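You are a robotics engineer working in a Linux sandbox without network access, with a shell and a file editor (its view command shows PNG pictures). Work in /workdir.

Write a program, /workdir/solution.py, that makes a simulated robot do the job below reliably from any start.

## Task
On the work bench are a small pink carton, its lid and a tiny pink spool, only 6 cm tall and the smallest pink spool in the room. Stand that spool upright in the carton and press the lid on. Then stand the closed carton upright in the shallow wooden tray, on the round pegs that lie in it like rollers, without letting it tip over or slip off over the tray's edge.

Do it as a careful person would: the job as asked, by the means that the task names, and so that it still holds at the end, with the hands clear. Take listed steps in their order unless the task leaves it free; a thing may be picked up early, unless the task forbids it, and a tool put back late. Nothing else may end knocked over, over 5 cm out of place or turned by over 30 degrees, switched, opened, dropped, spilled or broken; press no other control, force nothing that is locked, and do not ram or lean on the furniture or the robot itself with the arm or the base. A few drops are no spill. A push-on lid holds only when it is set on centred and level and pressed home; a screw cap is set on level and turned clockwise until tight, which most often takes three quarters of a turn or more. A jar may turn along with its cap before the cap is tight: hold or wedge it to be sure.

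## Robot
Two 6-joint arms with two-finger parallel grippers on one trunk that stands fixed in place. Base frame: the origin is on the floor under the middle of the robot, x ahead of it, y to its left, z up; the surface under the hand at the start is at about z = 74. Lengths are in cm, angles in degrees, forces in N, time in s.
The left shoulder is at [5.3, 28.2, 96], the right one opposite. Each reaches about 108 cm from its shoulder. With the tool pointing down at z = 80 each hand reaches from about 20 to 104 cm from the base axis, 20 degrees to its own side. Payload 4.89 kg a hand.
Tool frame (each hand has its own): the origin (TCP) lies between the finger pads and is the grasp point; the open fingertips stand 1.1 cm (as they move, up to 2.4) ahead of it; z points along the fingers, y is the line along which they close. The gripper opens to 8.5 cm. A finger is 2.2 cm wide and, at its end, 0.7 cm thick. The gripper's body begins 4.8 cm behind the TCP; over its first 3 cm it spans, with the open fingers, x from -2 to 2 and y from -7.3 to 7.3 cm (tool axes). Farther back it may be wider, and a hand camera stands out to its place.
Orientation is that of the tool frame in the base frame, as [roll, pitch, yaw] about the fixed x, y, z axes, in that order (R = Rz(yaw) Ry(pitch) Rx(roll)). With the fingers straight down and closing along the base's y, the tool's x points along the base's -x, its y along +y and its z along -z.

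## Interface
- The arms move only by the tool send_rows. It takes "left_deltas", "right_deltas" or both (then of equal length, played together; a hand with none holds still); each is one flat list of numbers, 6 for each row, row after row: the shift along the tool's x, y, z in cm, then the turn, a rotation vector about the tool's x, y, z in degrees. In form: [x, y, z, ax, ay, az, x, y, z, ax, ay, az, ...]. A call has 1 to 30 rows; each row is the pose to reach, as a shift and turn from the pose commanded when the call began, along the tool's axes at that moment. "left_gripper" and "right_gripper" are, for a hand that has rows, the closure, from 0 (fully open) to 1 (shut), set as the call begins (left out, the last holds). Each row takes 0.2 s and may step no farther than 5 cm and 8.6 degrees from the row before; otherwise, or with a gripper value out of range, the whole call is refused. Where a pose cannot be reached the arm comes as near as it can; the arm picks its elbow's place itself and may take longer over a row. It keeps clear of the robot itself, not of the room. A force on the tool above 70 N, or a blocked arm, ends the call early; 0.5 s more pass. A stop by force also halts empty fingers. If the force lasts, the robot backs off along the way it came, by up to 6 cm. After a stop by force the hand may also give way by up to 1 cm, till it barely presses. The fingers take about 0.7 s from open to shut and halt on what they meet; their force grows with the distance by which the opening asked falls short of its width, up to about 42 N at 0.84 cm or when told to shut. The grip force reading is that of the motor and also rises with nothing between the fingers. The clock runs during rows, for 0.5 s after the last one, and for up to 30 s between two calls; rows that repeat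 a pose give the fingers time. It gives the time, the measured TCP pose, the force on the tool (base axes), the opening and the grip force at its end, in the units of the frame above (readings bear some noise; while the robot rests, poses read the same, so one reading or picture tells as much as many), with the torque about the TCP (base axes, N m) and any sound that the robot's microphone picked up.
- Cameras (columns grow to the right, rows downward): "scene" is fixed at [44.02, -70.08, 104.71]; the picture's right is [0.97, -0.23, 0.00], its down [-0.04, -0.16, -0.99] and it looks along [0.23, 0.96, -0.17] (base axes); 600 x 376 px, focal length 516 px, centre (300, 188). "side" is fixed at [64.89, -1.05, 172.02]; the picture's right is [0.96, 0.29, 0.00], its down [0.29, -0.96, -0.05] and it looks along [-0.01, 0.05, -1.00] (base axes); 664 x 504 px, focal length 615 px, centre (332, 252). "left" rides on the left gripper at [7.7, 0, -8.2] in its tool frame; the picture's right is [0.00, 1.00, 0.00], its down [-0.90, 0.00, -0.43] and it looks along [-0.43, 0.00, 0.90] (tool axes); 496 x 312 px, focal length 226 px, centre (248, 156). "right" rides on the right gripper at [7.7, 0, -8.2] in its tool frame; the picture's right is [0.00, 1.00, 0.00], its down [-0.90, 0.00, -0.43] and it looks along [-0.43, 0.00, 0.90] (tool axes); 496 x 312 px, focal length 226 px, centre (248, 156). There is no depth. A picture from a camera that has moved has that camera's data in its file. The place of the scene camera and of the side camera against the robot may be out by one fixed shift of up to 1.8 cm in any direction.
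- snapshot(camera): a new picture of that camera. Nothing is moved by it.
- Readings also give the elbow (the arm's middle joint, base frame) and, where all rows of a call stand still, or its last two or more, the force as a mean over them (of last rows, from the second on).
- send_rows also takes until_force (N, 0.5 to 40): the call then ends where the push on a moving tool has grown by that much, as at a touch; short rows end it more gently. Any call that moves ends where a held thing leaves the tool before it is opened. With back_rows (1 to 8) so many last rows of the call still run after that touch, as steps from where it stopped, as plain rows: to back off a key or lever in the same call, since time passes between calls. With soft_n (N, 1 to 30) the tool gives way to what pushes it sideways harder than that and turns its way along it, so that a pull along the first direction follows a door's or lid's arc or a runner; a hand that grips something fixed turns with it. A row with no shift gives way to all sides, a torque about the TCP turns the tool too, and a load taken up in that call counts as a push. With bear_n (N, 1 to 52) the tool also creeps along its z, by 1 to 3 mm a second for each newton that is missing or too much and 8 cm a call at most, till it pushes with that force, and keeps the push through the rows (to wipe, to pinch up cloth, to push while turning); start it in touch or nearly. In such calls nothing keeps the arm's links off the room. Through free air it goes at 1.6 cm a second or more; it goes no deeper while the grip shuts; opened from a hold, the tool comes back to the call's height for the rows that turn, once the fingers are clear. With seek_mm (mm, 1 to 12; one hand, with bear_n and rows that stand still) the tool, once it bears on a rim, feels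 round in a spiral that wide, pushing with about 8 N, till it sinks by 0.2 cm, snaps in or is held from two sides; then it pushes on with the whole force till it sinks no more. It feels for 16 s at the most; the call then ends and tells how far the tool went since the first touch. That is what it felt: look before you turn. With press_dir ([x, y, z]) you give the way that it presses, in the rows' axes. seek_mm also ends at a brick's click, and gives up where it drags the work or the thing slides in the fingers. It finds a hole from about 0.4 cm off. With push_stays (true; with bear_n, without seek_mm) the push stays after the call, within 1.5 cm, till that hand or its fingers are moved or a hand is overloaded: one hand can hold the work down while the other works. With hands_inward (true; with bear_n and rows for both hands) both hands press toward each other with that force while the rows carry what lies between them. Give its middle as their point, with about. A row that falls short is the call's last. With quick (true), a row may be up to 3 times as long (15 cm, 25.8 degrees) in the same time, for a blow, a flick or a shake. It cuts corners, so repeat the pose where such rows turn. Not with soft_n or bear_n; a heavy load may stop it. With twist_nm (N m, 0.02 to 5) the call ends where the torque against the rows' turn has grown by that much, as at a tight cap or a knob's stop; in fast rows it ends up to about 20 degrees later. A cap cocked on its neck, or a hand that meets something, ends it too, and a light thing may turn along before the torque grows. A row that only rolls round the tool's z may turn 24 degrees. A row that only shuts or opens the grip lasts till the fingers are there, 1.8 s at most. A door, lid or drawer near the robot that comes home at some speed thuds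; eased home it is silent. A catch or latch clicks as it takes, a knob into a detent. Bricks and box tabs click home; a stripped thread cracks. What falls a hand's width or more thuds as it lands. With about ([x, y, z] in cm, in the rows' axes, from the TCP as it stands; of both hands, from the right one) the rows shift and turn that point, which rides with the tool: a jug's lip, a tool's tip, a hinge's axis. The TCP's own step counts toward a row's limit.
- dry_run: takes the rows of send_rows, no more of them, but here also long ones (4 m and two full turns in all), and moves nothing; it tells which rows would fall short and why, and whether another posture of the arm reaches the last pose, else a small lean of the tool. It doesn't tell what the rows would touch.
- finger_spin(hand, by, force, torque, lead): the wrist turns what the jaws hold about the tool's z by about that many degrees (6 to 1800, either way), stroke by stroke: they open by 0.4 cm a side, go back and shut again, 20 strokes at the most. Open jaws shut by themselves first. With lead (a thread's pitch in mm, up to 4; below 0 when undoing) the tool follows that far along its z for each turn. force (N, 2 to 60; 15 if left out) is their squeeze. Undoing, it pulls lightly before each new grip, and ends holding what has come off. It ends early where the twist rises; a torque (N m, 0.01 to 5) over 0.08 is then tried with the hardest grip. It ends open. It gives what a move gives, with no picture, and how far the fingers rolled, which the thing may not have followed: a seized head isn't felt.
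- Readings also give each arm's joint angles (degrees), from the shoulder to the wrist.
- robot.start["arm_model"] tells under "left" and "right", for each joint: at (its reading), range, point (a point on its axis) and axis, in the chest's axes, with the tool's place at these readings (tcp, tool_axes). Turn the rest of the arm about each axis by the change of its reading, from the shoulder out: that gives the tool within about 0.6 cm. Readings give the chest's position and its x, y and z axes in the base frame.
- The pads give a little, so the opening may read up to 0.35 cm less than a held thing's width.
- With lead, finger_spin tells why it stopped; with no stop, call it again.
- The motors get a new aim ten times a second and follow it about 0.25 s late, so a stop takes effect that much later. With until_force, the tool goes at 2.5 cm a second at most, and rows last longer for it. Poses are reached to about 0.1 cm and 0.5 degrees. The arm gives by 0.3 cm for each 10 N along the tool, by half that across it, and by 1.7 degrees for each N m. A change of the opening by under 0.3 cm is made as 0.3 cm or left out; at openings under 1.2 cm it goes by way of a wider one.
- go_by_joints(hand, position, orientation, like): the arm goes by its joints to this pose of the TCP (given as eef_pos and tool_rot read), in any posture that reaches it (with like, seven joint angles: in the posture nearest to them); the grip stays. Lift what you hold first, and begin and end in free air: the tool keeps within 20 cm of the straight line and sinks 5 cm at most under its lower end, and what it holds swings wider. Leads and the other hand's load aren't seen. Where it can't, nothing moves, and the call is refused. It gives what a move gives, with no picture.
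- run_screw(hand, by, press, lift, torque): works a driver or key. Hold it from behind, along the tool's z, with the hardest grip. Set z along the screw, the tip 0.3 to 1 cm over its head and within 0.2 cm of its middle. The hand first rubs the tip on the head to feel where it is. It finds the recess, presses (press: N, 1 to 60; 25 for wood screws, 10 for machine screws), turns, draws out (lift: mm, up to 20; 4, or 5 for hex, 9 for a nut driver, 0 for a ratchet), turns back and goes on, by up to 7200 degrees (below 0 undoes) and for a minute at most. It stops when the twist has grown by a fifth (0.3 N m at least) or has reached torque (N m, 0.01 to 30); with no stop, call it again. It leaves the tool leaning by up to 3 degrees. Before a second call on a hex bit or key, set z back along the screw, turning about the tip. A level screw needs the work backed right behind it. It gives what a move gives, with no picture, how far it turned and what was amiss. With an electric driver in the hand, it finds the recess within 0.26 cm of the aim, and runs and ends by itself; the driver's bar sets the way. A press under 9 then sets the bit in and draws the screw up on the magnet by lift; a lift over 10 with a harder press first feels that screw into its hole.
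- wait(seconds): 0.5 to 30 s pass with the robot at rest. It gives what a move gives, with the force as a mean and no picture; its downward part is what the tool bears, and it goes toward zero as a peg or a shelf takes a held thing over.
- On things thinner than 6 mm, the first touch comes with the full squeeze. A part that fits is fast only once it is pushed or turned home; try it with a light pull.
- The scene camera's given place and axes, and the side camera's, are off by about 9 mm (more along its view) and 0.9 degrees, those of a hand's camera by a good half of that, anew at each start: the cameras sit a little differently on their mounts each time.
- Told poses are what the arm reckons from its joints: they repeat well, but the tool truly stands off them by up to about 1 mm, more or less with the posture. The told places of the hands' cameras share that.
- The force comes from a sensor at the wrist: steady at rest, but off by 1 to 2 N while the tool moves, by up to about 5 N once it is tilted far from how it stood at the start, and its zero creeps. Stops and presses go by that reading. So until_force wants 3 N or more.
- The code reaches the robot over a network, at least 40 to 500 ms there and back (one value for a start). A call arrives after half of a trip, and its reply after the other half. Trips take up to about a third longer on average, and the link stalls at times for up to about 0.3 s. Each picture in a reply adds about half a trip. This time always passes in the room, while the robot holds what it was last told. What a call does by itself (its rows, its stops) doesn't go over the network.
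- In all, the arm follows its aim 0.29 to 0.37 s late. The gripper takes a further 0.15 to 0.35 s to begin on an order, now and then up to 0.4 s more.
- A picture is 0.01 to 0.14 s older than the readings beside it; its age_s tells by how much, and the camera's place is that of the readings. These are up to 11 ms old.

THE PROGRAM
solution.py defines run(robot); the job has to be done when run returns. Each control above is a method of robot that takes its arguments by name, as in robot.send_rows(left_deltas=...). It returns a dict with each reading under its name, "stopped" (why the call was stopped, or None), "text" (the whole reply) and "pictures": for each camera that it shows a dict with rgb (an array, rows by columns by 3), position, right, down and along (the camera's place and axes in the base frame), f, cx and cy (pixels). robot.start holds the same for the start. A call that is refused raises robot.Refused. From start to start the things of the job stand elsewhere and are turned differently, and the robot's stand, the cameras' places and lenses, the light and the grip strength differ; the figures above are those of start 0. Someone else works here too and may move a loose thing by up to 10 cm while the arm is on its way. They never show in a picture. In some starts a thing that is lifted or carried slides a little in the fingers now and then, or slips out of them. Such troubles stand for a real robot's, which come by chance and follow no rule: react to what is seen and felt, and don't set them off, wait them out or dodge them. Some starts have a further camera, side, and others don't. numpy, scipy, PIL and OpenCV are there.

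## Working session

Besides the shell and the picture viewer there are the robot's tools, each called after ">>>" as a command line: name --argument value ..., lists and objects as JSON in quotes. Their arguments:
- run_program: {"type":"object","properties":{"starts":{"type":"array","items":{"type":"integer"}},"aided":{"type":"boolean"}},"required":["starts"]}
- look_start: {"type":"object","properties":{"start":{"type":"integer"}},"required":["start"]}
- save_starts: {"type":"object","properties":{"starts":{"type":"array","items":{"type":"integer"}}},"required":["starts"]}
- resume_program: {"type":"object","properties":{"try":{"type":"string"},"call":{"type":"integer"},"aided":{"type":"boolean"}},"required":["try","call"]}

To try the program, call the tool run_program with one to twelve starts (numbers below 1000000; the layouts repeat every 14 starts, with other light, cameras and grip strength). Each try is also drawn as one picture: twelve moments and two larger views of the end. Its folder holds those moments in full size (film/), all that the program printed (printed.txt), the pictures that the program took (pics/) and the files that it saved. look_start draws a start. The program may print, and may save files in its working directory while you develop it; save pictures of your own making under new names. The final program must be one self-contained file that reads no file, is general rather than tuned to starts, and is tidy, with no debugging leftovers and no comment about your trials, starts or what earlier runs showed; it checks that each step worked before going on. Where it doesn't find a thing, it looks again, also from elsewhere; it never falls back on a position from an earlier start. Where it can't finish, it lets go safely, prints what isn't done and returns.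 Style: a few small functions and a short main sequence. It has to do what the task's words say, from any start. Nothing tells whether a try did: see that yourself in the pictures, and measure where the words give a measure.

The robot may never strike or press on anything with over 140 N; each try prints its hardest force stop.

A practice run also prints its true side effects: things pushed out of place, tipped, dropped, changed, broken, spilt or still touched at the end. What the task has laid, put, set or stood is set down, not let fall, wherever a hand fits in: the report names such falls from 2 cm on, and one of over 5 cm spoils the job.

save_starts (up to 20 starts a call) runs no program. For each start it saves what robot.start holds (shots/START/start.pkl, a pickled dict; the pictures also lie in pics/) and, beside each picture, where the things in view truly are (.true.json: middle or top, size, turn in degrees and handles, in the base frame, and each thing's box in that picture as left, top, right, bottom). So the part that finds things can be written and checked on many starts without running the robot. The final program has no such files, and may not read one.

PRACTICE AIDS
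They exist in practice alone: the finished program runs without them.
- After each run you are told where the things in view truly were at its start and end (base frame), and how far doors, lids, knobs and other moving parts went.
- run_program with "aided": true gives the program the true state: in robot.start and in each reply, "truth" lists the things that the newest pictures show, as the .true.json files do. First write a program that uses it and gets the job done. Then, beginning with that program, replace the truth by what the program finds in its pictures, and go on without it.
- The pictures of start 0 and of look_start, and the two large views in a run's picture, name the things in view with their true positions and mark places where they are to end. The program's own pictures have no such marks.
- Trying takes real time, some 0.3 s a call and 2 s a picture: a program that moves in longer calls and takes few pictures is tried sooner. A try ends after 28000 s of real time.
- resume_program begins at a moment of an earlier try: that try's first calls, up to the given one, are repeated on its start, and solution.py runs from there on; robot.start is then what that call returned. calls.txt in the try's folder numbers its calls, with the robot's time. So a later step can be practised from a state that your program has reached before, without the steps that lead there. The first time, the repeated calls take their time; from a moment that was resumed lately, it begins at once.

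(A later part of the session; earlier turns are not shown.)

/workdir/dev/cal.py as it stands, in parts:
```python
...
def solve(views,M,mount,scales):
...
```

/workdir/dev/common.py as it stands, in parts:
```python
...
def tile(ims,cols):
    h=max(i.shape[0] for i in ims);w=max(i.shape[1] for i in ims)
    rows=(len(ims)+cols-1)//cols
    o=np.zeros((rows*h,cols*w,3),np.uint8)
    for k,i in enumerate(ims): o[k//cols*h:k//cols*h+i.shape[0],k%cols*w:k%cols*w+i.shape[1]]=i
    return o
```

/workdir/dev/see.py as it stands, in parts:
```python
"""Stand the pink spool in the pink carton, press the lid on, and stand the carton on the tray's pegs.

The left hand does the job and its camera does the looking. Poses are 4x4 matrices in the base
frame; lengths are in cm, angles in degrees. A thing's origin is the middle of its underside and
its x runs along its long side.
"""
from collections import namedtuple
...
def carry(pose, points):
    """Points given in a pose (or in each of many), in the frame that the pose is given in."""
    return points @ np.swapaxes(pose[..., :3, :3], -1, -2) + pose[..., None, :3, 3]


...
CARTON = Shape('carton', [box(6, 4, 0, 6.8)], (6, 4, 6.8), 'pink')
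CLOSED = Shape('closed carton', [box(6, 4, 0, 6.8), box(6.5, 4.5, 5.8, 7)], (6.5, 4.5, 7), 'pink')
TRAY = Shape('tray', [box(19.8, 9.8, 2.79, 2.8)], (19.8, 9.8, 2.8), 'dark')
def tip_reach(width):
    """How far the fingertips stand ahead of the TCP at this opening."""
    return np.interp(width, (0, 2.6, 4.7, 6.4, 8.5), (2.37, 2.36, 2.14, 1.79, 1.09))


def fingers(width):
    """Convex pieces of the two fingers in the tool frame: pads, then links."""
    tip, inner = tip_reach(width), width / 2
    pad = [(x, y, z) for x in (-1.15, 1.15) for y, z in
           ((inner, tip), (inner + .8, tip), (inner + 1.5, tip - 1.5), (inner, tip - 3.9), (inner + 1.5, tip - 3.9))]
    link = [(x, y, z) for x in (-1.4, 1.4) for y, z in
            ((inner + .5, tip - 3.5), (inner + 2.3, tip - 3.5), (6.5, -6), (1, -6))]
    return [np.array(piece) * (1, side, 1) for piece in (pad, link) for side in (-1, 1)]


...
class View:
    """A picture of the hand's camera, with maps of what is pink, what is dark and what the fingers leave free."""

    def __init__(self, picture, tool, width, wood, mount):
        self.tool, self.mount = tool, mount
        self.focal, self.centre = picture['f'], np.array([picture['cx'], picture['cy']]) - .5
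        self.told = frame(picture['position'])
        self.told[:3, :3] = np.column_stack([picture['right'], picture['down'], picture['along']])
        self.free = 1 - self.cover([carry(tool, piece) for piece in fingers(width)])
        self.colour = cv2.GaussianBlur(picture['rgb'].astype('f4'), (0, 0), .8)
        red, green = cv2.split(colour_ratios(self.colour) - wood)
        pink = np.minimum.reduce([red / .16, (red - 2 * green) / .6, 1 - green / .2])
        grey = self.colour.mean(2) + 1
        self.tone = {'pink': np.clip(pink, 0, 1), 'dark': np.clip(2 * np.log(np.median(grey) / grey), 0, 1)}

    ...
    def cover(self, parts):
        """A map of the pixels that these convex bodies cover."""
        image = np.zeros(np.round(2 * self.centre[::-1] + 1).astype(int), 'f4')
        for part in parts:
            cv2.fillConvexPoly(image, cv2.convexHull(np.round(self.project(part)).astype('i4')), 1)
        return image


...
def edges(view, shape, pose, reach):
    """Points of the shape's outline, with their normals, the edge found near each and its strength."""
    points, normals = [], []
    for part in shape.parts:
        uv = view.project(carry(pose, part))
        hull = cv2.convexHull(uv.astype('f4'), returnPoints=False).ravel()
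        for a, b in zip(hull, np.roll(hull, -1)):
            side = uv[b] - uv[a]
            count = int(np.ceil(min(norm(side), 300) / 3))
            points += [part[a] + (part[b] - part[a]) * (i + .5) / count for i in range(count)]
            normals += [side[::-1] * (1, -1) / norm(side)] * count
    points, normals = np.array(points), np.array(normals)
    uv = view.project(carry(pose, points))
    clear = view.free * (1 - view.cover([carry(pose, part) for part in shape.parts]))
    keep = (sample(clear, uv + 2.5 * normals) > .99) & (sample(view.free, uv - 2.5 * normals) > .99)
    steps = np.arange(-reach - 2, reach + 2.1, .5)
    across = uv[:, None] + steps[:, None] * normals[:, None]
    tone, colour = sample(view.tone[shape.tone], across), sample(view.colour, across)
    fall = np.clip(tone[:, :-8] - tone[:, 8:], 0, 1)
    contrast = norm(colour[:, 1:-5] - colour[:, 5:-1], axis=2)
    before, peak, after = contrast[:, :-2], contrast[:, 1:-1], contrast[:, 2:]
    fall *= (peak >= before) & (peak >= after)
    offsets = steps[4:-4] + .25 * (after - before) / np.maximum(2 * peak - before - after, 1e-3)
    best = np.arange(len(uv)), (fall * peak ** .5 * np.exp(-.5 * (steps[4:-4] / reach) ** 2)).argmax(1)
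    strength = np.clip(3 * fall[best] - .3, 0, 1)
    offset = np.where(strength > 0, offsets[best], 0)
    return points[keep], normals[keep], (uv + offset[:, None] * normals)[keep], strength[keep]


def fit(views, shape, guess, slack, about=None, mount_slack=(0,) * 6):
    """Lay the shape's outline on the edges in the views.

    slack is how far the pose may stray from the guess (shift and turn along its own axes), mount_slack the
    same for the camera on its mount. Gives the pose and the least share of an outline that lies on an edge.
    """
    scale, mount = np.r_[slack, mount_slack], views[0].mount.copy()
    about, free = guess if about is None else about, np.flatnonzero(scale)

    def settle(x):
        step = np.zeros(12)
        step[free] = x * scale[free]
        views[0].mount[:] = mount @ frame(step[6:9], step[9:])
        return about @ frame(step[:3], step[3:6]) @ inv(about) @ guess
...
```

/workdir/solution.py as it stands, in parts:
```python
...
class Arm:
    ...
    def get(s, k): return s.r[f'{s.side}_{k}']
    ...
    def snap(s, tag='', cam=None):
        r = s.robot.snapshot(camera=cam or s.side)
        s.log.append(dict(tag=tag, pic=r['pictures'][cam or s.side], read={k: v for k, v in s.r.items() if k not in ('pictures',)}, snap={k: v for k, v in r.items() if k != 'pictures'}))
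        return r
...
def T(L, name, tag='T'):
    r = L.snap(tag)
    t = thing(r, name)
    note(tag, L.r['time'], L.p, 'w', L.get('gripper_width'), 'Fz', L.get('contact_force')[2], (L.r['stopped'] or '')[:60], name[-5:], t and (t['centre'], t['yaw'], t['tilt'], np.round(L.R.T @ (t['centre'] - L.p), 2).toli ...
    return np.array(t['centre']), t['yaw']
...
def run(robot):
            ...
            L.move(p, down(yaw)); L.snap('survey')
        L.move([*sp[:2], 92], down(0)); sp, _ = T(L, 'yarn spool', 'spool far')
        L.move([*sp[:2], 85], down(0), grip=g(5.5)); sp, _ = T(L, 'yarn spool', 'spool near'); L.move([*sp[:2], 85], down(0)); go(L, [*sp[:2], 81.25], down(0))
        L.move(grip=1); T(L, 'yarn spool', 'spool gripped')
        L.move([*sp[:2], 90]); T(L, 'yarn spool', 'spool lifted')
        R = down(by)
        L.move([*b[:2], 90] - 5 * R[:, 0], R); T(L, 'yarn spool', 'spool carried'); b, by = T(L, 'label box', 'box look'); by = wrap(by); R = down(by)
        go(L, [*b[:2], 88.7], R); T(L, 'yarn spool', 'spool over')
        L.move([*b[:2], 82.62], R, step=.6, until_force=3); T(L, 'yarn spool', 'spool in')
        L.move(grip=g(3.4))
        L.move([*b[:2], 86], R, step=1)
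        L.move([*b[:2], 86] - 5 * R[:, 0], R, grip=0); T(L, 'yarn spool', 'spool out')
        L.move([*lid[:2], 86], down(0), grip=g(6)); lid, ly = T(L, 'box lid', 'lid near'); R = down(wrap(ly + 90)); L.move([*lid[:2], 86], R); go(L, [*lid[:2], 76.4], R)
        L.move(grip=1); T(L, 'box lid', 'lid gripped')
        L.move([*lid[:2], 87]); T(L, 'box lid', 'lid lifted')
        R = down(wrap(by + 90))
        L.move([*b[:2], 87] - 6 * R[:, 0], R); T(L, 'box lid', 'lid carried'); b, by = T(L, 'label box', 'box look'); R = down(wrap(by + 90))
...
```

```bash
cd /workdir/dev; cat > main.py <<'E'
"""Stand the pink spool in the pink carton, press the lid on, and stand the carton on the tray's pegs.

The left hand does the job and its camera does the looking. Poses are 4x4 matrices in the base
frame; lengths are in cm, angles in degrees. A thing's origin is the middle of its underside and
its x runs along its long side.
"""
from collections import namedtuple
from copy import copy

import cv2
import numpy as np
from numpy.linalg import inv, norm
from scipy.ndimage import uniform_filter1d
from scipy.signal import find_peaks
from scipy.spatial.transform import Rotation


class Mishap(Exception):
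    """Something went wrong that a fresh look and another go may mend."""


# ---------------------------------------------------------------- geometry

def frame(shift=(0, 0, 0), turn=(0, 0, 0)):
    pose = np.eye(4)
    pose[:3, :3] = Rotation.from_rotvec(turn, degrees=True).as_matrix()
    pose[:3, 3] = shift
    return pose


def up(height):
    return frame((0, 0, height))


def spin(angle):
    return frame(turn=(0, 0, angle))


def turn_of(pose):
    return Rotation.from_matrix(pose[:3, :3]).as_rotvec(degrees=True)


def yaw_of(pose):
    return np.degrees(np.arctan2(-pose[0, 1], pose[1, 1]))


def lean_of(pose):
    return np.degrees(np.arccos(np.clip(pose[2, 2], -1, 1)))


def apart(a, b):
    return norm(a[:2, 3] - b[:2, 3])


def wrap(angle, period=360):
    return (angle + period / 2) % period - period / 2


def carry(pose, points):
    """Points given in a pose (or in each of many), in the frame that the pose is given in."""
    return points @ np.swapaxes(pose[..., :3, :3], -1, -2) + pose[..., None, :3, 3]


def box(length, width, low, high):
    return np.array([(x * length / 2, y * width / 2, z) for x in (-1, 1) for y in (-1, 1) for z in (low, high)])


def turned(*rings):
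    angles = np.radians(np.arange(0, 360, 20))
    return np.array([(r * np.cos(a), r * np.sin(a), z) for r, z in rings for a in angles])


def tip_reach(width):
    """How far the fingertips stand ahead of the TCP at this opening."""
    return np.interp(width, (0, 2.6, 4.7, 6.4, 8.5), (2.37, 2.36, 2.14, 1.79, 1.09))


def fingers(width):
    """Convex pieces of the two fingers in the tool frame: pads, then links."""
    tip, inner = tip_reach(width), width / 2
    pad = [(x, y, z) for x in (-1.15, 1.15) for y, z in
           ((inner, tip), (inner + .8, tip), (inner + 1.5, tip - 1.5), (inner, tip - 3.9), (inner + 1.5, tip - 3.9))]
    link = [(x, y, z) for x in (-1.4, 1.4) for y, z in
            ((inner + .5, tip - 3.5), (inner + 2.3, tip - 3.5), (6.5, -6), (1, -6))]
    return [np.array(piece) * (1, side, 1) for piece in (pad, link) for side in (-1, 1)]


Shape = namedtuple('Shape', 'name size parts tone')
SPOOL = Shape('spool', (2.8, 2.8, 5.7),
              [turned((.65, 0), (1.3, .4), (1.6, 1.1), (1.6, 4.6), (1.3, 5.3), (.65, 5.7))], 'pink')
LID = Shape('lid', (6.5, 4.5, 1.2), [box(6.5, 4.5, 0, 1.2)], 'pink')
CARTON = Shape('carton', (6, 4, 6.8), [box(6, 4, 0, 6.8)], 'pink')
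CLOSED = Shape('closed carton', (6.5, 4.5, 7), [box(6, 4, 0, 6.8), box(6.5, 4.5, 5.8, 7)], 'pink')
TRAY = Shape('tray', (19.8, 9.8, 2.8), [box(19.8, 9.8, 2.79, 2.8)], 'dark')
CARTON_FLOOR, LID_SEAT, PEG_TOP = .4, 5.8, 2.0

DOWN = frame(turn=(0, 180, 0))
OPEN, REACH = 8.5, 89
GOOD_FIT = .7
SURVEY = [(60, 24, 108), (60, 2, 108), (60, -20, 108), (76, -8, 108), (80, 18, 108), (66, 46, 108), (48, 12, 104)]


# ---------------------------------------------------------------- seeing

def colour_ratios(rgb):
    logs = np.log(rgb.astype('f4') + 4)
    return logs[..., :2] - logs[..., 1:]


def sample(image, uv):
    return cv2.remap(image, np.atleast_3d(uv.T).T.astype('f4') if uv.ndim < 3 else uv.astype('f4'), None,
                     cv2.INTER_LINEAR).reshape(uv.shape[:-1] + image.shape[2:])


class View:
    """A picture of the hand's camera, with maps of what is pink, what is dark and what the fingers leave free."""

    def __init__(self, picture, tool, width, wood, mount):
        self.tool, self.mount = tool, mount
        self.focal, self.centre = picture['f'], np.array([picture['cx'], picture['cy']]) - .5
        self.told = frame(picture['position'])
        self.told[:3, :3] = np.column_stack([picture['right'], picture['down'], picture['along']])
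        self.colour = cv2.GaussianBlur(picture['rgb'].astype('f4'), (0, 0), .8)
        self.grey = self.colour.mean(2) + 1
        self.tint = colour_ratios(self.colour) - wood
        red, green = cv2.split(self.tint)
        pink = np.minimum.reduce([red / .16, (red - 2 * green) / .6, 1 - green / .2])
        self.tone = {'pink': np.clip(pink, 0, 1), 'dark': np.clip(2 * np.log(np.median(self.grey) / self.grey), 0, 1)}
        self.free = 1 - self.cover(fingers(width), tool)

    def project(self, points):
        local = carry(inv(self.told @ self.mount), points)
        return self.centre + self.focal * local[..., :2] / np.maximum(local[..., 2:], .5)

    def lift(self, uv, height):
        camera = self.told @ self.mount
        rays = np.column_stack([(uv - self.centre) / self.focal, np.ones(len(uv))]) @ camera[:3, :3].T
        return camera[:3, 3] + rays * (height - camera[2, 3]) / np.minimum(rays[:, 2:], -.1)

    def cover(self, parts, pose):
        """A map of the pixels that these convex bodies cover."""
        image = np.zeros_like(self.grey)
        for part in parts:
            cv2.fillConvexPoly(image, cv2.convexHull(np.round(self.project(carry(pose, part))).astype('i4')), 1)
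        return image

    def past(self, shape, pose):
        """The same view, without the part that this thing hides."""
        view = copy(self)
        view.free = self.free * (1 - cv2.dilate(self.cover(shape.parts, pose), np.ones((7, 7))))
        return view


def match(view, shape, poses):
    """For each pose: how well pink fills the shape's outline and stops there, and how much of it is in view."""
    uv = view.project(carry(poses, np.vstack(shape.parts))).astype('f4')
    rays = np.float32([(np.cos(a), np.sin(a)) for a in np.radians(np.arange(0, 360, 20))])
    corners = np.stack([uv[np.arange(len(uv)), (uv @ ray).argmax(1)] for ray in rays], 1)
    sides = np.roll(corners, -1, 1) - corners
    outline = np.concatenate([corners + t * sides for t in (.15, .5, .85)], 1)
    length = np.tile(norm(sides, axis=2), 3)
    middle = (outline * length[..., None]).sum(1, keepdims=True) / length.sum(1)[:, None, None]
    rings = [middle + scale * (outline - middle) for scale in (.6, .9, 1.1, 1.25)]
    weight = length * sample(view.free, rings[1]) * sample(view.free, rings[2])
    pink = np.clip(3 * view.tone['pink'] - 1, 0, 1)
    gain = sum(share * sample(pink, ring) for share, ring in zip((.4, .6, -.5, -.5), rings))
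    return (gain * weight).sum(1) / (weight.sum(1) + 1e-6), weight.sum(1) / length.sum(1)


def guesses(view, shape, rest):
    """Poses like `rest`, but shifted and turned on the level, that put the shape where the view is pink."""
    solid = cv2.erode((view.tone['pink'] * view.free > .5).astype('u1'), np.ones((4, 4)))
    middle = (rest @ up(shape.size[2] / 2))[:3, 3]
    spots = np.unique(np.round(2 * view.lift(np.argwhere(solid)[:, ::-1], middle[2])[:, :2]), axis=0) / 2
    spots = spots[(spots[:, 0] > 35) & (norm(spots, axis=1) < 105)]
    yaws = [0] if shape is SPOOL and lean_of(rest) < 10 else range(0, 180, 15)
    poses = np.tile([spin(yaw) @ frame(middle * (-1, -1, 0)) @ rest for yaw in yaws], (len(spots), 1, 1, 1))
    poses[:, :, :2, 3] += spots[:, None]
    return poses.reshape(-1, 4, 4)


def search(views, shape, rest, shunned=()):
    """The resting pose of a pink shape that agrees best with all the views, and its score."""
    poses = np.concatenate([guesses(view, shape, rest) for view in views[-2:]])
    for spot in shunned:
        poses = poses[norm(poses[:, :2, 3] - spot[:2, 3], axis=1) > 3]
    best = rest, 0
    for start in range(0, len(poses), 4000):
        chunk = poses[start:start + 4000]
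        scores, shares = np.array([match(view, shape, chunk) for view in views]).swapaxes(0, 1)
        weights = np.clip(2 * shares - 1, 0, 1)
        total = (scores * weights).sum(0) / np.maximum(weights.sum(0), min(len(views), 2) * .8)
        if total.max() > best[1]:
            best = chunk[total.argmax()], total.max()
    return best


def edges(view, shape, pose, reach):
    """Points of the shape's outline, with their normals, the edge found near each and its strength."""
    points, normals = [], []
    for part in shape.parts:
        uv = view.project(carry(pose, part))
        hull = cv2.convexHull(uv.astype('f4'), returnPoints=False).ravel()
        for a, b in zip(hull, np.roll(hull, -1)):
            side = uv[b] - uv[a]
            count = int(np.ceil(min(norm(side), 300) / 3))
            points += [part[a] + (part[b] - part[a]) * (i + .5) / count for i in range(count)]
            normals += [side[::-1] * (1, -1) / norm(side)] * count
    points, normals = np.array(points), np.array(normals)
    uv = view.project(carry(pose, points))
    outside = view.free * (1 - view.cover(shape.parts, pose))
    keep = (sample(outside, uv + 2.5 * normals) > .99) & (sample(view.free, uv - 2.5 * normals) > .99)
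    steps = np.arange(-reach - 2, reach + 2.1, .5)
    across = uv[:, None] + steps[:, None] * normals[:, None]
    tone, colour = sample(view.tone[shape.tone], across), sample(view.colour, across)
    contrast = norm(colour[:, 1:-5] - colour[:, 5:-1], axis=2)
    before, peak, after = contrast[:, :-2], contrast[:, 1:-1], contrast[:, 2:]
    fall = np.clip(tone[:, :-8] - tone[:, 8:], 0, 1) * (peak >= before) * (peak >= after)
    offsets = steps[4:-4] + np.clip(.25 * (after - before) / np.maximum(2 * peak - before - after, 1e-3), -.5, .5)
    best = np.arange(len(uv)), (fall * peak ** .5 * np.exp(-.5 * (steps[4:-4] / reach) ** 2)).argmax(1)
    found, strength = uv + offsets[best][:, None] * normals, np.clip(3 * fall[best] - .3, 0, 1)
    return points[keep], normals[keep], found[keep], strength[keep]


def fit(views, shape, guess, slack, about=None, mount_slack=(0,) * 6):
    """Lay the shape's outline on the edges in the views.

    slack is how far the pose may stray from the guess (shift and turn, in the frame `about`), mount_slack the
    same for the camera on its mount. Gives the pose and the least share of an outline that lies on an edge.
    """
    scale, mount = np.r_[slack, mount_slack], views[0].mount.copy()
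    about, free = guess if about is None else about, np.flatnonzero(scale)

    def settle(x):
        step = np.zeros(12)
        step[free] = x * scale[free]
        views[0].mount[:] = mount @ frame(step[6:9], step[9:])
        return about @ frame(step[:3], step[3:6]) @ inv(about) @ guess

    def misses(x):
        pose = settle(x)
        return [((view.project(carry(pose, points)) - found) * normals).sum(1)
                for view, (points, normals, found, _) in zip(views, seen)]

    x = np.zeros(len(free))
    for reach in (12, 8, 5, 3, 2, 2):
        seen = [edges(view, shape, settle(x), reach) for view in views]
        strength = np.concatenate([found[3] for found in seen])
        for _ in range(3):
            miss = np.concatenate(misses(x))
            slope = np.column_stack([(np.concatenate(misses(x + 1e-3 * e)) - miss) / 1e-3 for e in np.eye(len(x))])
            weighted = slope.T * strength / (1 + (3 * miss / reach) ** 2)
            x -= np.linalg.solve(weighted @ slope + np.eye(len(x)), weighted @ miss + x)
    shares = [((abs(miss) < 1.3) & (found[3] > .2)).sum() / max(len(miss), 20) for miss, found in zip(misses(x), seen)]
    return settle(x), min(shares)


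def tray_in(view, bench):
    """The dark oblong in the view that fits the tray's inside best, or None."""
    fits = [(None, .5)]
    for level in (.3, .5, .7, .9):
        dark = (view.tone['dark'] * view.free > level).astype('u1')
        for contour in cv2.findContours(dark, cv2.RETR_LIST, cv2.CHAIN_APPROX_SIMPLE)[0]:
            middle, (a, b), angle = cv2.minAreaRect(view.lift(contour[:, 0], bench + TRAY.size[2])[:, :2].astype('f4'))
            if np.allclose((max(a, b), min(a, b)), TRAY.size[:2], rtol=.15):
                fits.append(fit([view], TRAY, frame((*middle, bench)) @ spin(angle + 90 * (a < b)), (1, 1, 0, 0, 0, 5)))
    return max(fits, key=lambda found: found[1])[0]


def pegs_in(view, tray):
    """Where the pegs lie across the tray, from its middle line."""
    across = np.arange(-4.8, 4.81, .1)
    grid = np.array([[(x, y, PEG_TOP - .5) for y in across] for x in np.arange(-6, 6.1, .5)])
    uv = view.project(carry(tray, grid))
    red = np.median(sample(view.tint[..., 0] * view.grey, uv), axis=0)
    profile = uniform_filter1d(red, 13, mode='constant')
    return across[find_peaks(profile, height=profile.max() / 3, prominence=profile.max() / 5, distance=14)[0]]


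def spool_in(view, carton):
    """Where the spool's dark core shows in its ring of pink yarn inside the carton (along, across), or None."""
    spots = np.array([(x, y, 0) for x in np.arange(-2.2, 2.21, .1) for y in np.arange(-.6, .61, .1)])
    height = CARTON_FLOOR + SPOOL.size[2]
    rings = [view.project(carry(carton, spots[:, None] + turned(ring))) for ring in ((.2, height), (1.05, height - .2))]
    core, yarn = (sample(view.colour[..., 0], ring) for ring in rings)
    contrast = (np.percentile(yarn, 20, axis=1) + 10) / (core.mean(1) + 10)
    note('core', contrast.max().round(2), spots[contrast.argmax(), :2].round(2))
    return spots[contrast.argmax(), :2] if contrast.max() > 1.8 else None


# ---------------------------------------------------------------- moving

class Hand:
    """One arm and its gripper."""

    def __init__(self, robot, side):
        self.robot, self.side, self.reply = robot, side, robot.start
        self.axis = np.array(robot.start['arm_model'][side]['point'][0][:2])
        self.home = spin(-25 * np.sign(self.axis[1])) @ DOWN

    @property
    def pose(self):
        pose = frame(self.reply[f'{self.side}_eef_pos'])
        pose[:3, :3] = Rotation.from_euler('xyz', self.reply[f'{self.side}_tool_rot'], degrees=True).as_matrix()
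        return pose

    @property
    def width(self):
        return self.reply[f'{self.side}_gripper_width']

    def span(self, pose):
        return norm(pose[:2, 3] - self.axis)

    def bearing(self, pose):
        x, y = pose[:2, 3] - self.axis
        return np.degrees(np.arctan2(y, x))

    def strain(self, pose):
        """How awkward a pose is for the arm: a twisted wrist a little, the end of its reach a lot."""
        twist = abs(wrap(yaw_of(pose) - self.bearing(pose) / 2))
        return twist / 90 + max(0, twist - 135) + max(0, self.span(pose) - REACH)

    def send(self, rows, **options):
        self.reply = self.robot.send_rows(**{f'{self.side}_deltas': np.ravel(rows).tolist()}, **options)
        return self.reply['stopped']

    def rows(self, goal, step):
        """A straight way to the goal, turning the way round that the wrist allows."""
        start = self.pose
        a, b = (np.r_[pose[:3, 3], turn_of(pose @ inv(self.home))] for pose in (start, goal))
        count = int(np.ceil(max(norm(b[:3] - a[:3]) / step, norm(b[3:] - a[3:]) / 8, 1)))
        way = [inv(start) @ frame(*np.split(a + (b - a) * (i + 1) / count, 2)) @ self.home for i in range(count)]
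        return [np.r_[pose[:3, 3], turn_of(pose)] for pose in way]

    def move(self, goal, within=.5, step=4):
        for _ in range(4):
            stopped = self.send(self.rows(goal, step)[:30])
            if stopped:
                raise Mishap(f'a move was stopped: {stopped}')
            miss = inv(goal) @ self.pose
            if norm(miss[:3, 3]) < within and norm(turn_of(miss)) < 8 * within:
                return
        if norm(miss[:3, 3]) > .5:
            raise Mishap('a pose is out of reach')

    def lower(self, depth, force=4, step=.5):
        """Go straight down by depth at the most; True if a touch ended it."""
        return bool(self.send(self.rows(up(-depth) @ self.pose, max(step, depth / 29)), until_force=force))

    def rise(self, height):
        if self.pose[2, 3] < height - .3:
            self.move(up(height - self.pose[2, 3]) @ self.pose, step=2)

    def grip(self, opening):
        self.send(np.zeros(6), **{f'{self.side}_gripper': float(np.clip(1 - opening / OPEN, 0, 1))})


def top_grip(thing, height, turn=0):
    """The tool pointing down at this height over the thing's underside, closing across it when turn is 0."""
    return thing @ up(height) @ spin(turn) @ DOWN


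# ---------------------------------------------------------------- the job

class Job:
    """The robot and what it has learnt about the bench."""

    def __init__(self, robot):
        self.robot, self.hand, self.helper = robot, Hand(robot, 'left'), Hand(robot, 'right')
        self.bench, self.mount, self.wood = 74., np.eye(4), None
        self.places, self.held, self.in_hand = {}, None, None

    def look(self):
        """A picture from where the hand is; it also tells how a held thing sits in the fingers."""
        picture = self.robot.snapshot(camera='left')['pictures']['left']
        if self.wood is None:
            self.wood = np.median(colour_ratios(picture['rgb'][60:180]), axis=(0, 1))
        view = View(picture, self.hand.pose, self.hand.width, self.wood, self.mount)
        if self.held is None:
            return view
        pose, share = fit([view], self.held, view.tool @ self.in_hand, (.1, .1, .1, .3, 1.5, 1), view.tool @ up(1.8))
        note('held', self.held.name, share, (inv(view.tool) @ pose)[:3, 3] - self.in_hand[:3, 3], turn_of(inv(view.tool) @ pose @ inv(self.in_hand)))
        if share < GOOD_FIT:
            raise Mishap(f'the {self.held.name} is not held as it should be')
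        self.in_hand = inv(view.tool) @ pose
        return view.past(self.held, pose)

    def travel(self, goal, within=.5):
        """Go to a pose over the bench, high enough for the hand and its load to pass over the carton."""
        overhang = 2.4 if self.held is None else max(2.4, self.in_hand[2, 3])
        self.hand.rise(min(goal[2, 3], self.bench + CLOSED.size[2] + 1.5 + overhang))
        self.hand.move(goal, within)

    def survey(self, shape, shunned=()):
        """Look over the bench from one place after another until something like the shape shows."""
        views = []
        for place in SURVEY:
            self.travel(frame(place) @ DOWN)
            views.append(self.look())
            if shape is TRAY:
                pose = tray_in(views[-1], self.bench)
                if pose is not None:
                    return pose
            elif len(views) > 2:
                pose, score = search(views, shape, up(self.bench), shunned)
                note('survey', shape.name, score, pose[:3, 3], yaw_of(pose))
                if score > .45:
                    return pose
        raise Mishap(f'the {shape.name} is nowhere to be seen')

    def recognise(self, view, shape, guess):
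        """The thing's exact pose in a close view, at the guess or elsewhere, or None."""
        if shape is TRAY:
            return tray_in(view, self.bench)
        slack = (1, 1, .3 if self.places.get('rough') else .05, 0, 0, 10)
        pose, share = fit([view], shape, guess, slack)
        if share < .85:
            other = fit([view], shape, search([view], shape, up(guess[2, 3]))[0], slack)
            pose, share = max((pose, share), other, key=lambda found: found[1])
        note('recognise', shape.name, share, pose[:3, 3], yaw_of(pose))
        pose[2, 3] = guess[2, 3]
        return pose if share > GOOD_FIT else None

    def locate(self, shape, height, back, turns=(0, 180)):
        """Find a thing and measure it from close above, with the TCP `back` beyond it. Gives its pose and the view."""
        shunned, guess = [], self.places.get(shape.name)
        for _ in range(8):
            fresh = guess is None
            guess = self.survey(shape, shunned) if fresh else guess
            stands = [top_grip(guess, height, turn) @ frame((-back, 0, 0)) for turn in turns]
            self.travel(min(stands, key=self.hand.strain))
            view = self.look()
            pose = self.recognise(view, shape, guess)
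            if pose is not None and apart(pose, guess) < 1.5 and (shape is SPOOL or abs(wrap(yaw_of(pose) - yaw_of(guess), 180)) < 12):
                self.places[shape.name] = pose
                return pose, view
            if fresh and pose is None:
                shunned.append(guess)
            guess = pose
        raise Mishap(f'the {shape.name} cannot be made out')

    def take(self, shape, pose, grip, opening):
        """Come down on a thing, grip it and lift it."""
        self.hand.move(up(self.hand.pose[2, 3] - grip[2, 3]) @ grip, within=.1)
        self.hand.grip(opening)
        if self.hand.lower(self.hand.pose[2, 3] - grip[2, 3]):
            raise Mishap(f'the fingers met something on the way to the {shape.name}')
        self.hand.grip(0)
        side = np.abs(inv(pose) @ grip)[:3, 1] @ shape.size
        note('take', shape.name, self.hand.width, side, (inv(grip) @ self.hand.pose)[:3, 3])
        if abs(self.hand.width - side) > .4:
            raise Mishap(f'the fingers missed the {shape.name}')
        self.held, self.in_hand = shape, inv(self.hand.pose) @ pose
        self.hand.rise(grip[2, 3] + 4)
        self.look()

    def tool_for(self, pose):
        """The tool pose, of the two that do it, nearest to the present one that brings the held thing to this pose."""
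        tools = [pose @ spin(turn) @ inv(self.in_hand) for turn in (0, 180)]
        return min(tools, key=lambda tool: norm(turn_of(inv(self.hand.pose) @ tool)))

    def release(self, opening):
        self.held = None
        self.hand.grip(opening)

    def let_go(self):
        """Set down whatever is held and take the hand clear."""
        if self.held is not None and self.hand.width > 1:
            self.hand.lower(self.hand.pose[2, 3] - self.bench - 2.4)
        self.release(min(OPEN, self.hand.width + 1.5))
        self.hand.rise(self.bench + 14)
        self.hand.grip(OPEN)


def calibrate(job):
    """Learn the bench's height and how the camera really sits, by touching the lid and seeing it from all sides."""
    hand = job.hand
    job.helper.move(frame((45, -50, 110)) @ DOWN)
    job.places['rough'] = True
    lid = job.locate(LID, 16, 2)[0]
    toward = spin(hand.bearing(lid))
    centre = frame(lid[:3, 3]) @ toward
    views = []
    for turn, back, height in ((0, 0, 24), (-90, 9, 14), (-90, 0, 11), (0, 0, 11), (90, 0, 11), (90, 9, 14), (155, 5, 11)):
        job.travel(centre @ frame((-back, 0, height)) @ spin(turn) @ DOWN)
        views.append(job.look())
    for count in (1, 3, 7):
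        job.mount[:] = job.mount
        lid, share = fit(views[:count], LID, lid, (1, 1, 0, 0, 0, 5), mount_slack=(.5, .5, .5, .4, .4, .4))
        note('cal', count, share, job.mount[:3, 3], turn_of(job.mount), lid[:3, 3])
    if share < .6:
        job.mount[:] = np.eye(4)
        raise Mishap('the views of the lid do not agree')
    job.travel(top_grip(centre, 11))
    hand.grip(0)
    hand.move(top_grip(centre, 6))
    touched = hand.lower(4, force=3, step=.2)
    bench = hand.pose[2, 3] - tip_reach(0) - LID.size[2]
    hand.rise(job.bench + 11)
    hand.grip(OPEN)
    lid, share = fit(views + [job.look()], LID, up(bench - lid[2, 3]) @ lid, (1, 1, 0, 0, 0, 5), mount_slack=(.5, .5, .5, .4, .4, .4))
    note('cal', bench, share, job.mount[:3, 3], turn_of(job.mount), lid[:3, 3])
    if not touched or share < .6:
        raise Mishap('the lid was not where the fingers felt for it')
    job.bench, job.places = bench, {LID.name: lid}


def stand_spool(job):
    """Take the spool by its top and set it in the middle of the carton. Only the thin fingertips fit in there."""
    hand = job.hand
    job.locate(CARTON, 13, 5, (90, -90))
    spool = job.locate(SPOOL, 12, 4, range(0, 360, 30))[0]
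    job.take(SPOOL, spool, top_grip(spool, SPOOL.size[2] - .8 + tip_reach(2.8), yaw_of(hand.pose) - yaw_of(spool)), 5.5)
    carton = job.locate(CARTON, 16, 5, (90, -90))[0]
    job.in_hand = job.in_hand @ spin(yaw_of(carton) - yaw_of(hand.pose @ job.in_hand))
    hover = job.tool_for(carton @ up(CARTON.size[2] + .7))
    hand.move(hover, within=.08)
    touched = hand.lower(hand.pose[2, 3] - (carton[2, 3] + CARTON.size[2] - .5 + tip_reach(2.8)), force=3)
    note('spool in', touched, (inv(carton) @ hand.pose @ job.in_hand)[:3, 3])
    if (inv(carton) @ hand.pose @ job.in_hand)[2, 3] > CARTON_FLOOR + 1.8:
        raise Mishap('the spool caught on the carton')
    job.release(3.4)
    hand.rise(carton[2, 3] + 12)
    hand.grip(OPEN)
    carton, view = job.locate(CARTON, 13, 6, (90, -90))
    if spool_in(view, carton) is None:
        raise Mishap('the spool is not in the carton')


def close_carton(job):
    """Set the lid on, centred and level, and press it home."""
    hand = job.hand
    lid = job.locate(LID, 11, 4)[0]
    job.take(LID, lid, top_grip(lid, .25 + tip_reach(4.5)), 6)
    for nudge in ((0, 0), (0, 0), (.12, 0), (-.12, 0), (0, .12), (0, -.12), (.15, .15), (-.15, -.15), (.15, -.15), (-.15, .15)):
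        carton = job.locate(CARTON, 13, 6)[0]
        seated = job.tool_for(carton @ up(LID_SEAT)) @ frame((*nudge, 0))
        hand.move(up(1.6) @ seated, within=.04)
        note('hover', (inv(up(1.6) @ seated) @ hand.pose)[:3, 3], turn_of(inv(seated) @ hand.pose))
        hand.lower(2, step=.2)
        note('seat', nudge, hand.pose[2, 3] - seated[2, 3])
        if hand.pose[2, 3] < seated[2, 3] + .4:
            break
    else:
        raise Mishap('the lid does not go on')
    hand.lower(1, force=12, step=.2)
    job.release(6)
    hand.rise(carton[2, 3] + 10.5)
    hand.grip(0)
    hand.lower(4, force=30, step=.3)
    note('press', hand.pose[2, 3] - carton[2, 3] - tip_reach(0), hand.reply['left_contact_force'])
    hand.rise(carton[2, 3] + 12)
    hand.grip(OPEN)
    job.places[CLOSED.name] = carton


def spot_on_pegs(tray, pegs):
    """How far from the tray's middle line the carton, long side across the pegs, stands most safely."""
    def margin(y):
        under = pegs[abs(pegs - y) < CARTON.size[0] / 2 - .2]
        support = min(y - under.min(), under.max() - y) if len(under) else -1
        return min(support, TRAY.size[1] / 2 - CARTON.size[0] / 2 - abs(y) + .9)
    return max(np.arange(-1.6, 1.61, .05), key=margin)


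def stand_carton(job):
    """Carry the closed carton to the tray and set it down across two pegs."""
    hand = job.hand
    job.locate(TRAY, 20, 3, (90, -90))
    carton = job.locate(CLOSED, 13, 5)[0]
    job.take(CLOSED, carton, top_grip(carton, 6.5, yaw_of(hand.pose) - yaw_of(carton)), 6)
    tray, view = job.locate(TRAY, 20, 3, (90, -90))
    pegs = pegs_in(view, tray)
    across = spot_on_pegs(tray, pegs)
    note('pegs', tray[:3, 3], yaw_of(tray), pegs, across)
    spot = min((tray @ frame((along, across, PEG_TOP)) @ spin(90) for along in (-3, 3)), key=hand.span)
    hand.move(job.tool_for(up(2) @ spot), within=.1)
    touched = hand.lower(2.6, force=3, step=.2)
    note('on pegs', touched, (inv(spot) @ hand.pose @ job.in_hand)[:3, 3])
    job.release(5.3)
    hand.grip(6.5)
    hand.rise(spot[2, 3] + 12)
    hand.grip(OPEN)
    job.places[CLOSED.name] = spot
    job.locate(CLOSED, 13, 4)


def run(robot):
    job = Job(robot)
    for step in (calibrate, stand_spool, close_carton, stand_carton):
        for _ in range(3):
            try:
                step(job)
                break
            except Mishap as mishap:
                print(f'{step.__name__}: {mishap}')
                job.let_go()
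        else:
            print('not done:', step.__name__)
            return
    print('done')
E
cat > debug.py <<'E'


_notes = open('notes.txt', 'w', buffering=1)


def note(*a):
    print(*[np.round(x, 2).tolist() if isinstance(x, (np.ndarray, float, np.floating)) else x for x in a], file=_notes)


_run, _look = run, Job.look


def run(robot):
    import pickle, traceback, builtins
    log = []
    snap = robot.snapshot

    def look(self):
        entry = dict(tool=self.hand.pose, width=self.hand.width, mount=self.mount.copy(), held=self.held and self.held.name, in_hand=self.in_hand, time=self.hand.reply['time'])
        class Proxy:
            def snapshot(_, **k):
                r = snap(**k); entry['pic'] = r['pictures']['left']; entry['truth'] = r.get('truth'); log.append(entry); note('-- look', len(log) - 1, 't', entry['time'], entry['tool'][:3, 3], yaw_of(entry['tool'])); return r
        self.robot = Proxy()
        try:
            return _look(self)
        finally:
            self.robot = robot; entry['wood'] = self.wood
    Job.look = look
    globals()['print'] = lambda *a, **k: (builtins.print(*a, **k), 'file' in k or builtins.print('##', *a, file=_notes))
    try:
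        _run(robot)
    except Exception:
        print(traceback.format_exc())
    finally:
        pickle.dump(log, open('log.pkl', 'wb'))
E
cat main.py debug.py > ../solution.py; python -c "
import sys;sys.path.insert(0,'.');import main,numpy as np
im=np.random.rand(10,10,3).astype('f4');print(main.sample(im,np.random.rand(7,2)).shape,main.sample(im[...,0].copy(),np.random.rand(7,5,2)).shape, np.atleast_3d(np.zeros((7,2)).T).T.shape)"
```

```text
(7, 3) (7, 5) (1, 7, 2)
```

>>> run_program --starts '[20,21]'

```text
start 20: the program ran to its end; ended at 221 s after 121 calls; force stops 0; side effects: none; picture: runs/011_start20/film.png
truly, at the start (base frame, cm): yarn spool middle [62.6, 32.6, 76.8], turned 73.0 degrees; label box top [75.3, 6.3, 74.4], turned -4.0 degrees; label box middle [75.3, 6.3, 77.4], turned -4.0 degrees; peg tray top [86.5, 17.5, 74.5], turned -90.0 degrees; box lid middle [65.0, -13.0, 74.6], turned -90.0 degrees; old warp slip middle [81.5, -22.5, 74.0], its own corners [[78.3, -15.9, 74.0], [77.2, -28.5, 74.0], [84.7, -29.2, 74.0], [85.8, -16.5, 74.0]], 100% lying open; warp card middle [81.0, -8.0, 74.0], turned -86.0 degrees; pencil middle [85.0, -31.5, 74.4], turned -2.0 degrees; count key middle [84.2, 3.5, 77.5], slid to -0.0 (shut 0.0, open 0.4); end counter middle [83.0, 5.0, 75.7], turned -90.0 degrees; start ring middle [77.8, 28.7, 74.3], turned -90.0 degrees; zero key middle [84.2, 6.9, 77.5], slid to -0.0 (shut 0.0, open 0.4); woven sample middle [87.7, -45.2, 74.1], its own corners [[77.1, -34.4, 74.2], [77.6, -56.1, 74.1], [97.6, -55.7, 74.1], [97.1, -34.0, 74.1]], 100% lying open
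truly, at the end (base frame, cm): yarn spool middle [83.5, 18.9, 79.3], turned 70.0 degrees; label box top [83.3, 18.8, 76.4], turned 1.0 degrees; label box middle [83.3, 18.8, 79.4], turned 1.0 degrees; peg tray top [86.5, 17.5, 74.5], turned -90.0 degrees; box lid middle [83.3, 18.8, 82.4], turned -180.0 degrees; zero key middle [84.2, 6.9, 77.5], slid to -0.0 (shut 0.0, open 0.4); spare peg middle [86.5, 14.3, 75.3], turned -90.0 degrees; spare peg middle [86.5, 17.3, 75.3], turned -90.0 degrees; peg tray middle [86.5, 17.5, 75.4], turned -90.0 degrees; spare peg middle [86.5, 20.3, 75.3], turned -90.0 degrees; count key middle [84.2, 3.5, 77.5], slid to -0.0 (shut 0.0, open 0.4); end counter middle [83.0, 5.0, 75.7], turned -90.0 degrees; start ring middle [77.8, 28.7, 74.3], turned -90.0 degrees; warp cone middle [105.0, 22.0, 82.0], turned -90.0 degrees; warp card middle [81.0, -8.0, 74.0], turned -86.0 degrees; warp yarn middle [91.9, 46.5, 74.2]
truly, parts that move: count key slides from 0 (shut) to 4 (open) mm: -0 at the start, -0 to -0 on the way, -0 at the end; zero key slides from 0 (shut) to 4 (open) mm: -0 at the start, -0 to -0 on the way, -0 at the end
stand_spool: the spool is not held as it should be
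done

start 21: the program ran to its end; ended at 136 s after 75 calls; force stops 0; side effects: none; picture: runs/011_start21/film.png
truly, at the start (base frame, cm): yarn spool middle [57.1, 5.5, 76.8], turned 172.0 degrees; label box top [48.9, -9.8, 74.4], turned -26.0 degrees; label box middle [48.9, -9.8, 77.4], turned -26.0 degrees; peg tray top [81.5, 17.5, 74.5], turned -90.0 degrees; box lid middle [60.0, -13.0, 74.6], turned -90.0 degrees; start ring middle [72.8, 28.7, 74.3], turned -90.0 degrees; old warp slip middle [76.5, -22.5, 74.0], its own corners [[73.3, -15.9, 74.0], [72.2, -28.5, 74.0], [79.7, -29.2, 74.0], [80.8, -16.5, 74.0]], 100% lying open; warp card middle [76.0, -8.0, 74.0], turned -86.0 degrees; pencil middle [80.0, -31.5, 74.4], turned -2.0 degrees; spare peg middle [81.5, 20.3, 75.3], turned -90.0 degrees; spare peg middle [81.5, 17.3, 75.3], turned -90.0 degrees; peg tray middle [81.5, 17.5, 75.4], turned -90.0 degrees; zero key middle [79.2, 6.9, 77.5], slid to -0.0 (shut 0.0, open 0.4); spare peg middle [81.5, 14.3, 75.3], turned -90.0 degrees
truly, at the end (base frame, cm): yarn spool middle [57.1, 5.5, 76.8], turned 172.0 degrees; label box top [53.3, -18.0, 74.4], turned -23.0 degrees; label box middle [53.3, -18.0, 77.4], turned -23.0 degrees; peg tray top [81.5, 17.5, 74.5], turned -90.0 degrees; box lid middle [60.0, -13.0, 74.6], turned -90.0 degrees; end counter middle [78.0, 5.0, 75.7], turned -90.0 degrees; zero key middle [79.2, 6.9, 77.5], slid to -0.0 (shut 0.0, open 0.4); count key middle [79.2, 3.5, 77.5], slid to -0.0 (shut 0.0, open 0.4); warp card middle [76.0, -8.0, 74.0], turned -86.0 degrees; spare peg middle [81.5, 14.3, 75.3], turned -90.0 degrees; spare peg middle [81.5, 17.3, 75.3], turned -90.0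 degrees; peg tray middle [81.5, 17.5, 75.4], turned -90.0 degrees; start ring middle [72.8, 28.7, 74.3], turned -90.0 degrees; spare peg middle [81.5, 20.3, 75.3], turned -90.0 degrees; shuttle drawer middle [63.6, 30.7, 62.6], slid to 0.0 (shut 0.0, open 30.0); old warp slip middle [76.5, -22.5, 74.0], its own corners [[73.3, -15.9, 74.0], [72.2, -28.5, 74.0], [79.7, -29.2, 74.0], [80.8, -16.5, 74.0]], 100% lying open
truly, parts that move: zero key slides from 0 (shut) to 4 (open) mm: -0 at the start, -0 to -0 on the way, -0 at the end; count key slides from 0 (shut) to 4 (open) mm: -0 at the start, -0 to -0 on the way, -0 at the end; tool drawer slides from 0 (shut) to 300 (open) mm: 0 at the start, 0 to 0 on the way, 0 at the end; shuttle drawer slides from 0 (shut) to 300 (open) mm: 0 at the start, 0 to 0 on the way, 0 at the end
stand_spool: the fingers missed the spool
stand_spool: the fingers missed the spool
stand_spool: the fingers missed the spool
not done: stand_spool
```

```bash
cd /workdir/runs; cat 011_start20/notes.txt; echo; cat 011_start21/notes.txt
```

```text
-- look 0 t 4.8 [59.98, 23.99, 107.96] -0.0
-- look 1 t 7.6 [60.02, 1.94, 108.04] -0.0
-- look 2 t 10.5 [60.01, -19.93, 108.11] 0.0
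survey lid 0.9200000166893005 [64.5, -13.0, 74.0] -0.0
-- look 3 t 13.5 [66.54, -13.08, 90.02] 0.0
recognise lid 1.0 [64.9, -13.01, 74.0] 0.16
-- look 4 t 16.4 [64.83, -12.96, 97.96] -43.0
-- look 5 t 20.4 [58.32, -6.87, 88.02] -133.0
-- look 6 t 22.7 [64.91, -13.06, 84.96] -133.0
-- look 7 t 26.7 [64.92, -13.0, 85.03] -43.0
-- look 8 t 30.8 [64.92, -13.01, 85.03] 46.7
-- look 9 t 33.2 [58.33, -6.85, 88.0] 47.2
-- look 10 t 36.6 [61.23, -9.66, 84.98] 111.7
cal 1 1.0 [-0.0, 0.08, -0.1] [-0.02, 0.0, 0.0] [64.83, -12.94, 74.0]
cal 3 0.86 [0.33, -0.04, 0.13] [-0.35, -0.69, 0.51] [64.92, -13.02, 74.0]
cal 7 0.77 [0.12, -0.27, 0.16] [-0.76, -0.08, 0.33] [65.02, -12.94, 74.0]
-- look 11 t 53.7 [64.91, -12.99, 85.02] -43.2
cal 74.05 0.72 [0.07, -0.29, 0.08] [-0.87, 0.05, 0.25] [65.04, -12.94, 74.05]
-- look 12 t 57.6 [59.91, 23.93, 108.07] -0.0
-- look 13 t 60.4 [59.96, 1.97, 107.83] -0.0
-- look 14 t 63.2 [60.0, -20.03, 108.17] -0.0
survey carton 0.9399999976158142 [75.5, 6.5, 74.05] 90.0
-- look 15 t 67.1 [80.6, 6.5, 86.99] 0.0
recognise carton 1.0 [75.24, 6.39, 73.95] 86.61
-- look 16 t 70.5 [59.94, 24.02, 107.98] -0.0
-- look 17 t 73.4 [60.02, 1.94, 107.89] -0.0
-- look 18 t 76.2 [59.96, -20.0, 108.04] -0.0
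survey spool 0.8199999928474426 [62.5, 32.5, 74.05] -0.0
-- look 19 t 80.9 [66.52, 32.42, 85.83] -0.1
recognise spool 0.82 [62.55, 32.64, 74.03] 4.81
take spool 2.76 3.03 [0.06, 0.02, 0.01]
-- look 20 t 91.1 [62.49, 32.64, 85.31] 0.0
held spool 0.69 [0.1, 0.07, -0.08] [-0.04, 1.43, -0.0]
## stand_spool: the spool is not held as it should be
-- look 21 t 103.0 [80.27, 6.04, 87.03] -3.2
recognise carton 1.0 [75.26, 6.39, 73.96] 86.43
-- look 22 t 106.3 [66.61, 33.12, 86.15] 4.5
recognise spool 0.94 [62.6, 32.62, 74.04] 5.13
take spool 2.8 2.83 [-0.04, -0.01, -0.07]
-- look 23 t 117.2 [62.6, 32.62, 85.23] 4.5
held spool 0.71 [0.08, 0.06, -0.07] [-0.04, 1.26, -0.01]
-- look 24 t 123.1 [80.29, 6.15, 90.09] -3.5
held spool 0.78 [0.08, 0.02, 0.01] [-0.04, 0.74, 0.0]
recognise carton 1.0 [75.25, 6.4, 73.99] 86.61
spool in False [-0.0, -0.04, 1.39]
-- look 25 t 137.8 [81.17, 6.05, 87.06] -3.6
recognise carton 1.0 [75.22, 6.38, 73.98] 86.48
core 7.050000190734863 [0.0, -0.1]
-- look 26 t 140.6 [69.19, -12.98, 85.09] 0.4
recognise lid 1.0 [64.96, -12.94, 74.06] 0.03
take lid 4.48 4.5 [0.01, 0.0, 0.04]
-- look 27 t 153.5 [64.92, -12.94, 80.47] -0.1
held lid 1.0 [0.01, 0.06, -0.13] [0.2, -0.68, 0.19]
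-- look 28 t 159.3 [74.86, 0.46, 87.04] -93.1
held lid 1.0 [0.03, 0.01, 0.01] [0.13, -0.1, -0.41]
recognise carton 0.9 [75.31, 6.44, 74.0] 86.64
hover [-0.01, 0.02, 0.03] [0.13, 0.22, -0.02]
seat (0, 0) 0.03
press 6.92 [-0.7, -0.9, 4.8]
-- look 29 t 183.6 [59.98, 23.98, 108.0] -0.1
-- look 30 t 187.6 [86.32, 14.79, 93.95] -89.6
-- look 31 t 190.3 [75.06, 1.41, 87.05] -93.3
recognise closed carton 1.0 [75.43, 6.43, 74.02] 86.73
take closed carton 4.48 4.5 [-0.01, 0.05, -0.03]
-- look 32 t 202.1 [75.43, 6.43, 84.46] -93.4
held closed carton 1.0 [-0.07, 0.06, -0.04] [0.25, -0.43, -0.27]
-- look 33 t 206.3 [86.19, 14.61, 94.09] -90.3
held closed carton 0.97 [0.05, 0.01, 0.06] [0.05, 0.02, 0.16]
pegs [86.22, 17.64, 74.05] -0.13 [-4.2, -0.2, 2.8] 1.3
on pegs True [0.04, -0.12, 0.01]
-- look 34 t 220.2 [83.2, 14.94, 89.07] -90.3
recognise closed carton 0.81 [83.34, 18.87, 76.11] 90.24
## done

-- look 0 t 4.0 [59.96, 23.98, 107.96] -0.0
-- look 1 t 6.9 [60.01, 1.99, 108.02] -0.0
-- look 2 t 9.8 [59.99, -20.0, 108.2] -0.0
survey lid 0.9100000262260437 [60.0, -13.5, 74.0] -0.0
-- look 3 t 12.8 [62.04, -13.55, 89.96] 0.0
recognise lid 1.0 [60.04, -13.4, 74.16] -0.22
-- look 4 t 15.7 [59.99, -13.35, 98.01] -45.7
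-- look 5 t 19.8 [53.79, -6.98, 88.05] -135.9
-- look 6 t 22.0 [60.03, -13.32, 84.99] -135.8
-- look 7 t 26.1 [60.07, -13.43, 84.95] -45.2
-- look 8 t 30.2 [60.0, -13.41, 84.99] 44.2
-- look 9 t 32.5 [53.76, -6.93, 87.98] 44.1
-- look 10 t 36.0 [56.54, -9.83, 84.99] 109.2
cal 1 1.0 [0.03, 0.03, 0.07] [-0.01, 0.01, 0.0] [59.8, -13.32, 74.0]
cal 3 0.91 [0.71, -0.11, 0.25] [-0.09, -0.83, -0.01] [59.92, -13.12, 74.0]
cal 7 0.76 [0.4, -0.33, 0.19] [-0.47, -0.01, -0.38] [59.98, -13.04, 74.0]
-- look 11 t 53.8 [60.04, -13.34, 85.02] -45.7
cal 74.06 0.76 [0.34, -0.31, 0.13] [-0.5, 0.13, -0.48] [59.99, -13.03, 74.06]
-- look 12 t 57.8 [59.88, 23.97, 107.87] 0.1
-- look 13 t 60.7 [60.03, 1.99, 107.94] 0.1
-- look 14 t 63.6 [59.95, -20.0, 108.03] -0.3
survey carton 0.7900000214576721 [53.0, -18.0, 74.06] 75.0
-- look 15 t 66.6 [57.77, -19.25, 87.06] -14.5
recognise carton 0.92 [53.14, -17.94, 74.01] 67.36
-- look 16 t 70.9 [60.22, 24.06, 107.71] -0.2
-- look 17 t 74.0 [59.96, 2.0, 108.05] -0.2
-- look 18 t 76.9 [60.07, -20.01, 108.08] -0.2
survey spool 0.8199999928474426 [57.0, 5.5, 74.06] -0.0
-- look 19 t 80.5 [60.29, 3.54, 86.02] -29.7
recognise spool 0.76 [57.03, 5.47, 74.06] 1.88
take spool 2.79 3.85 [-0.04, -0.0, -0.05]
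## stand_spool: the fingers missed the spool
-- look 20 t 98.0 [57.63, -19.9, 87.08] -22.6
recognise carton 0.95 [53.13, -17.94, 74.0] 67.4
-- look 21 t 100.9 [60.68, 3.62, 86.09] -28.3
recognise spool 0.87 [56.98, 5.5, 74.08] 0.05
take spool 2.79 3.79 [0.02, -0.04, -0.03]
## stand_spool: the fingers missed the spool
-- look 22 t 117.8 [57.78, -19.88, 86.98] -22.3
recognise carton 0.94 [53.14, -17.93, 74.01] 67.24
-- look 23 t 120.7 [60.48, 3.46, 85.93] -30.0
recognise spool 0.84 [57.0, 5.51, 74.08] -0.7
take spool 2.79 3.81 [-0.02, 0.07, -0.06]
## stand_spool: the fingers missed the spool
## not done: stand_spool
```

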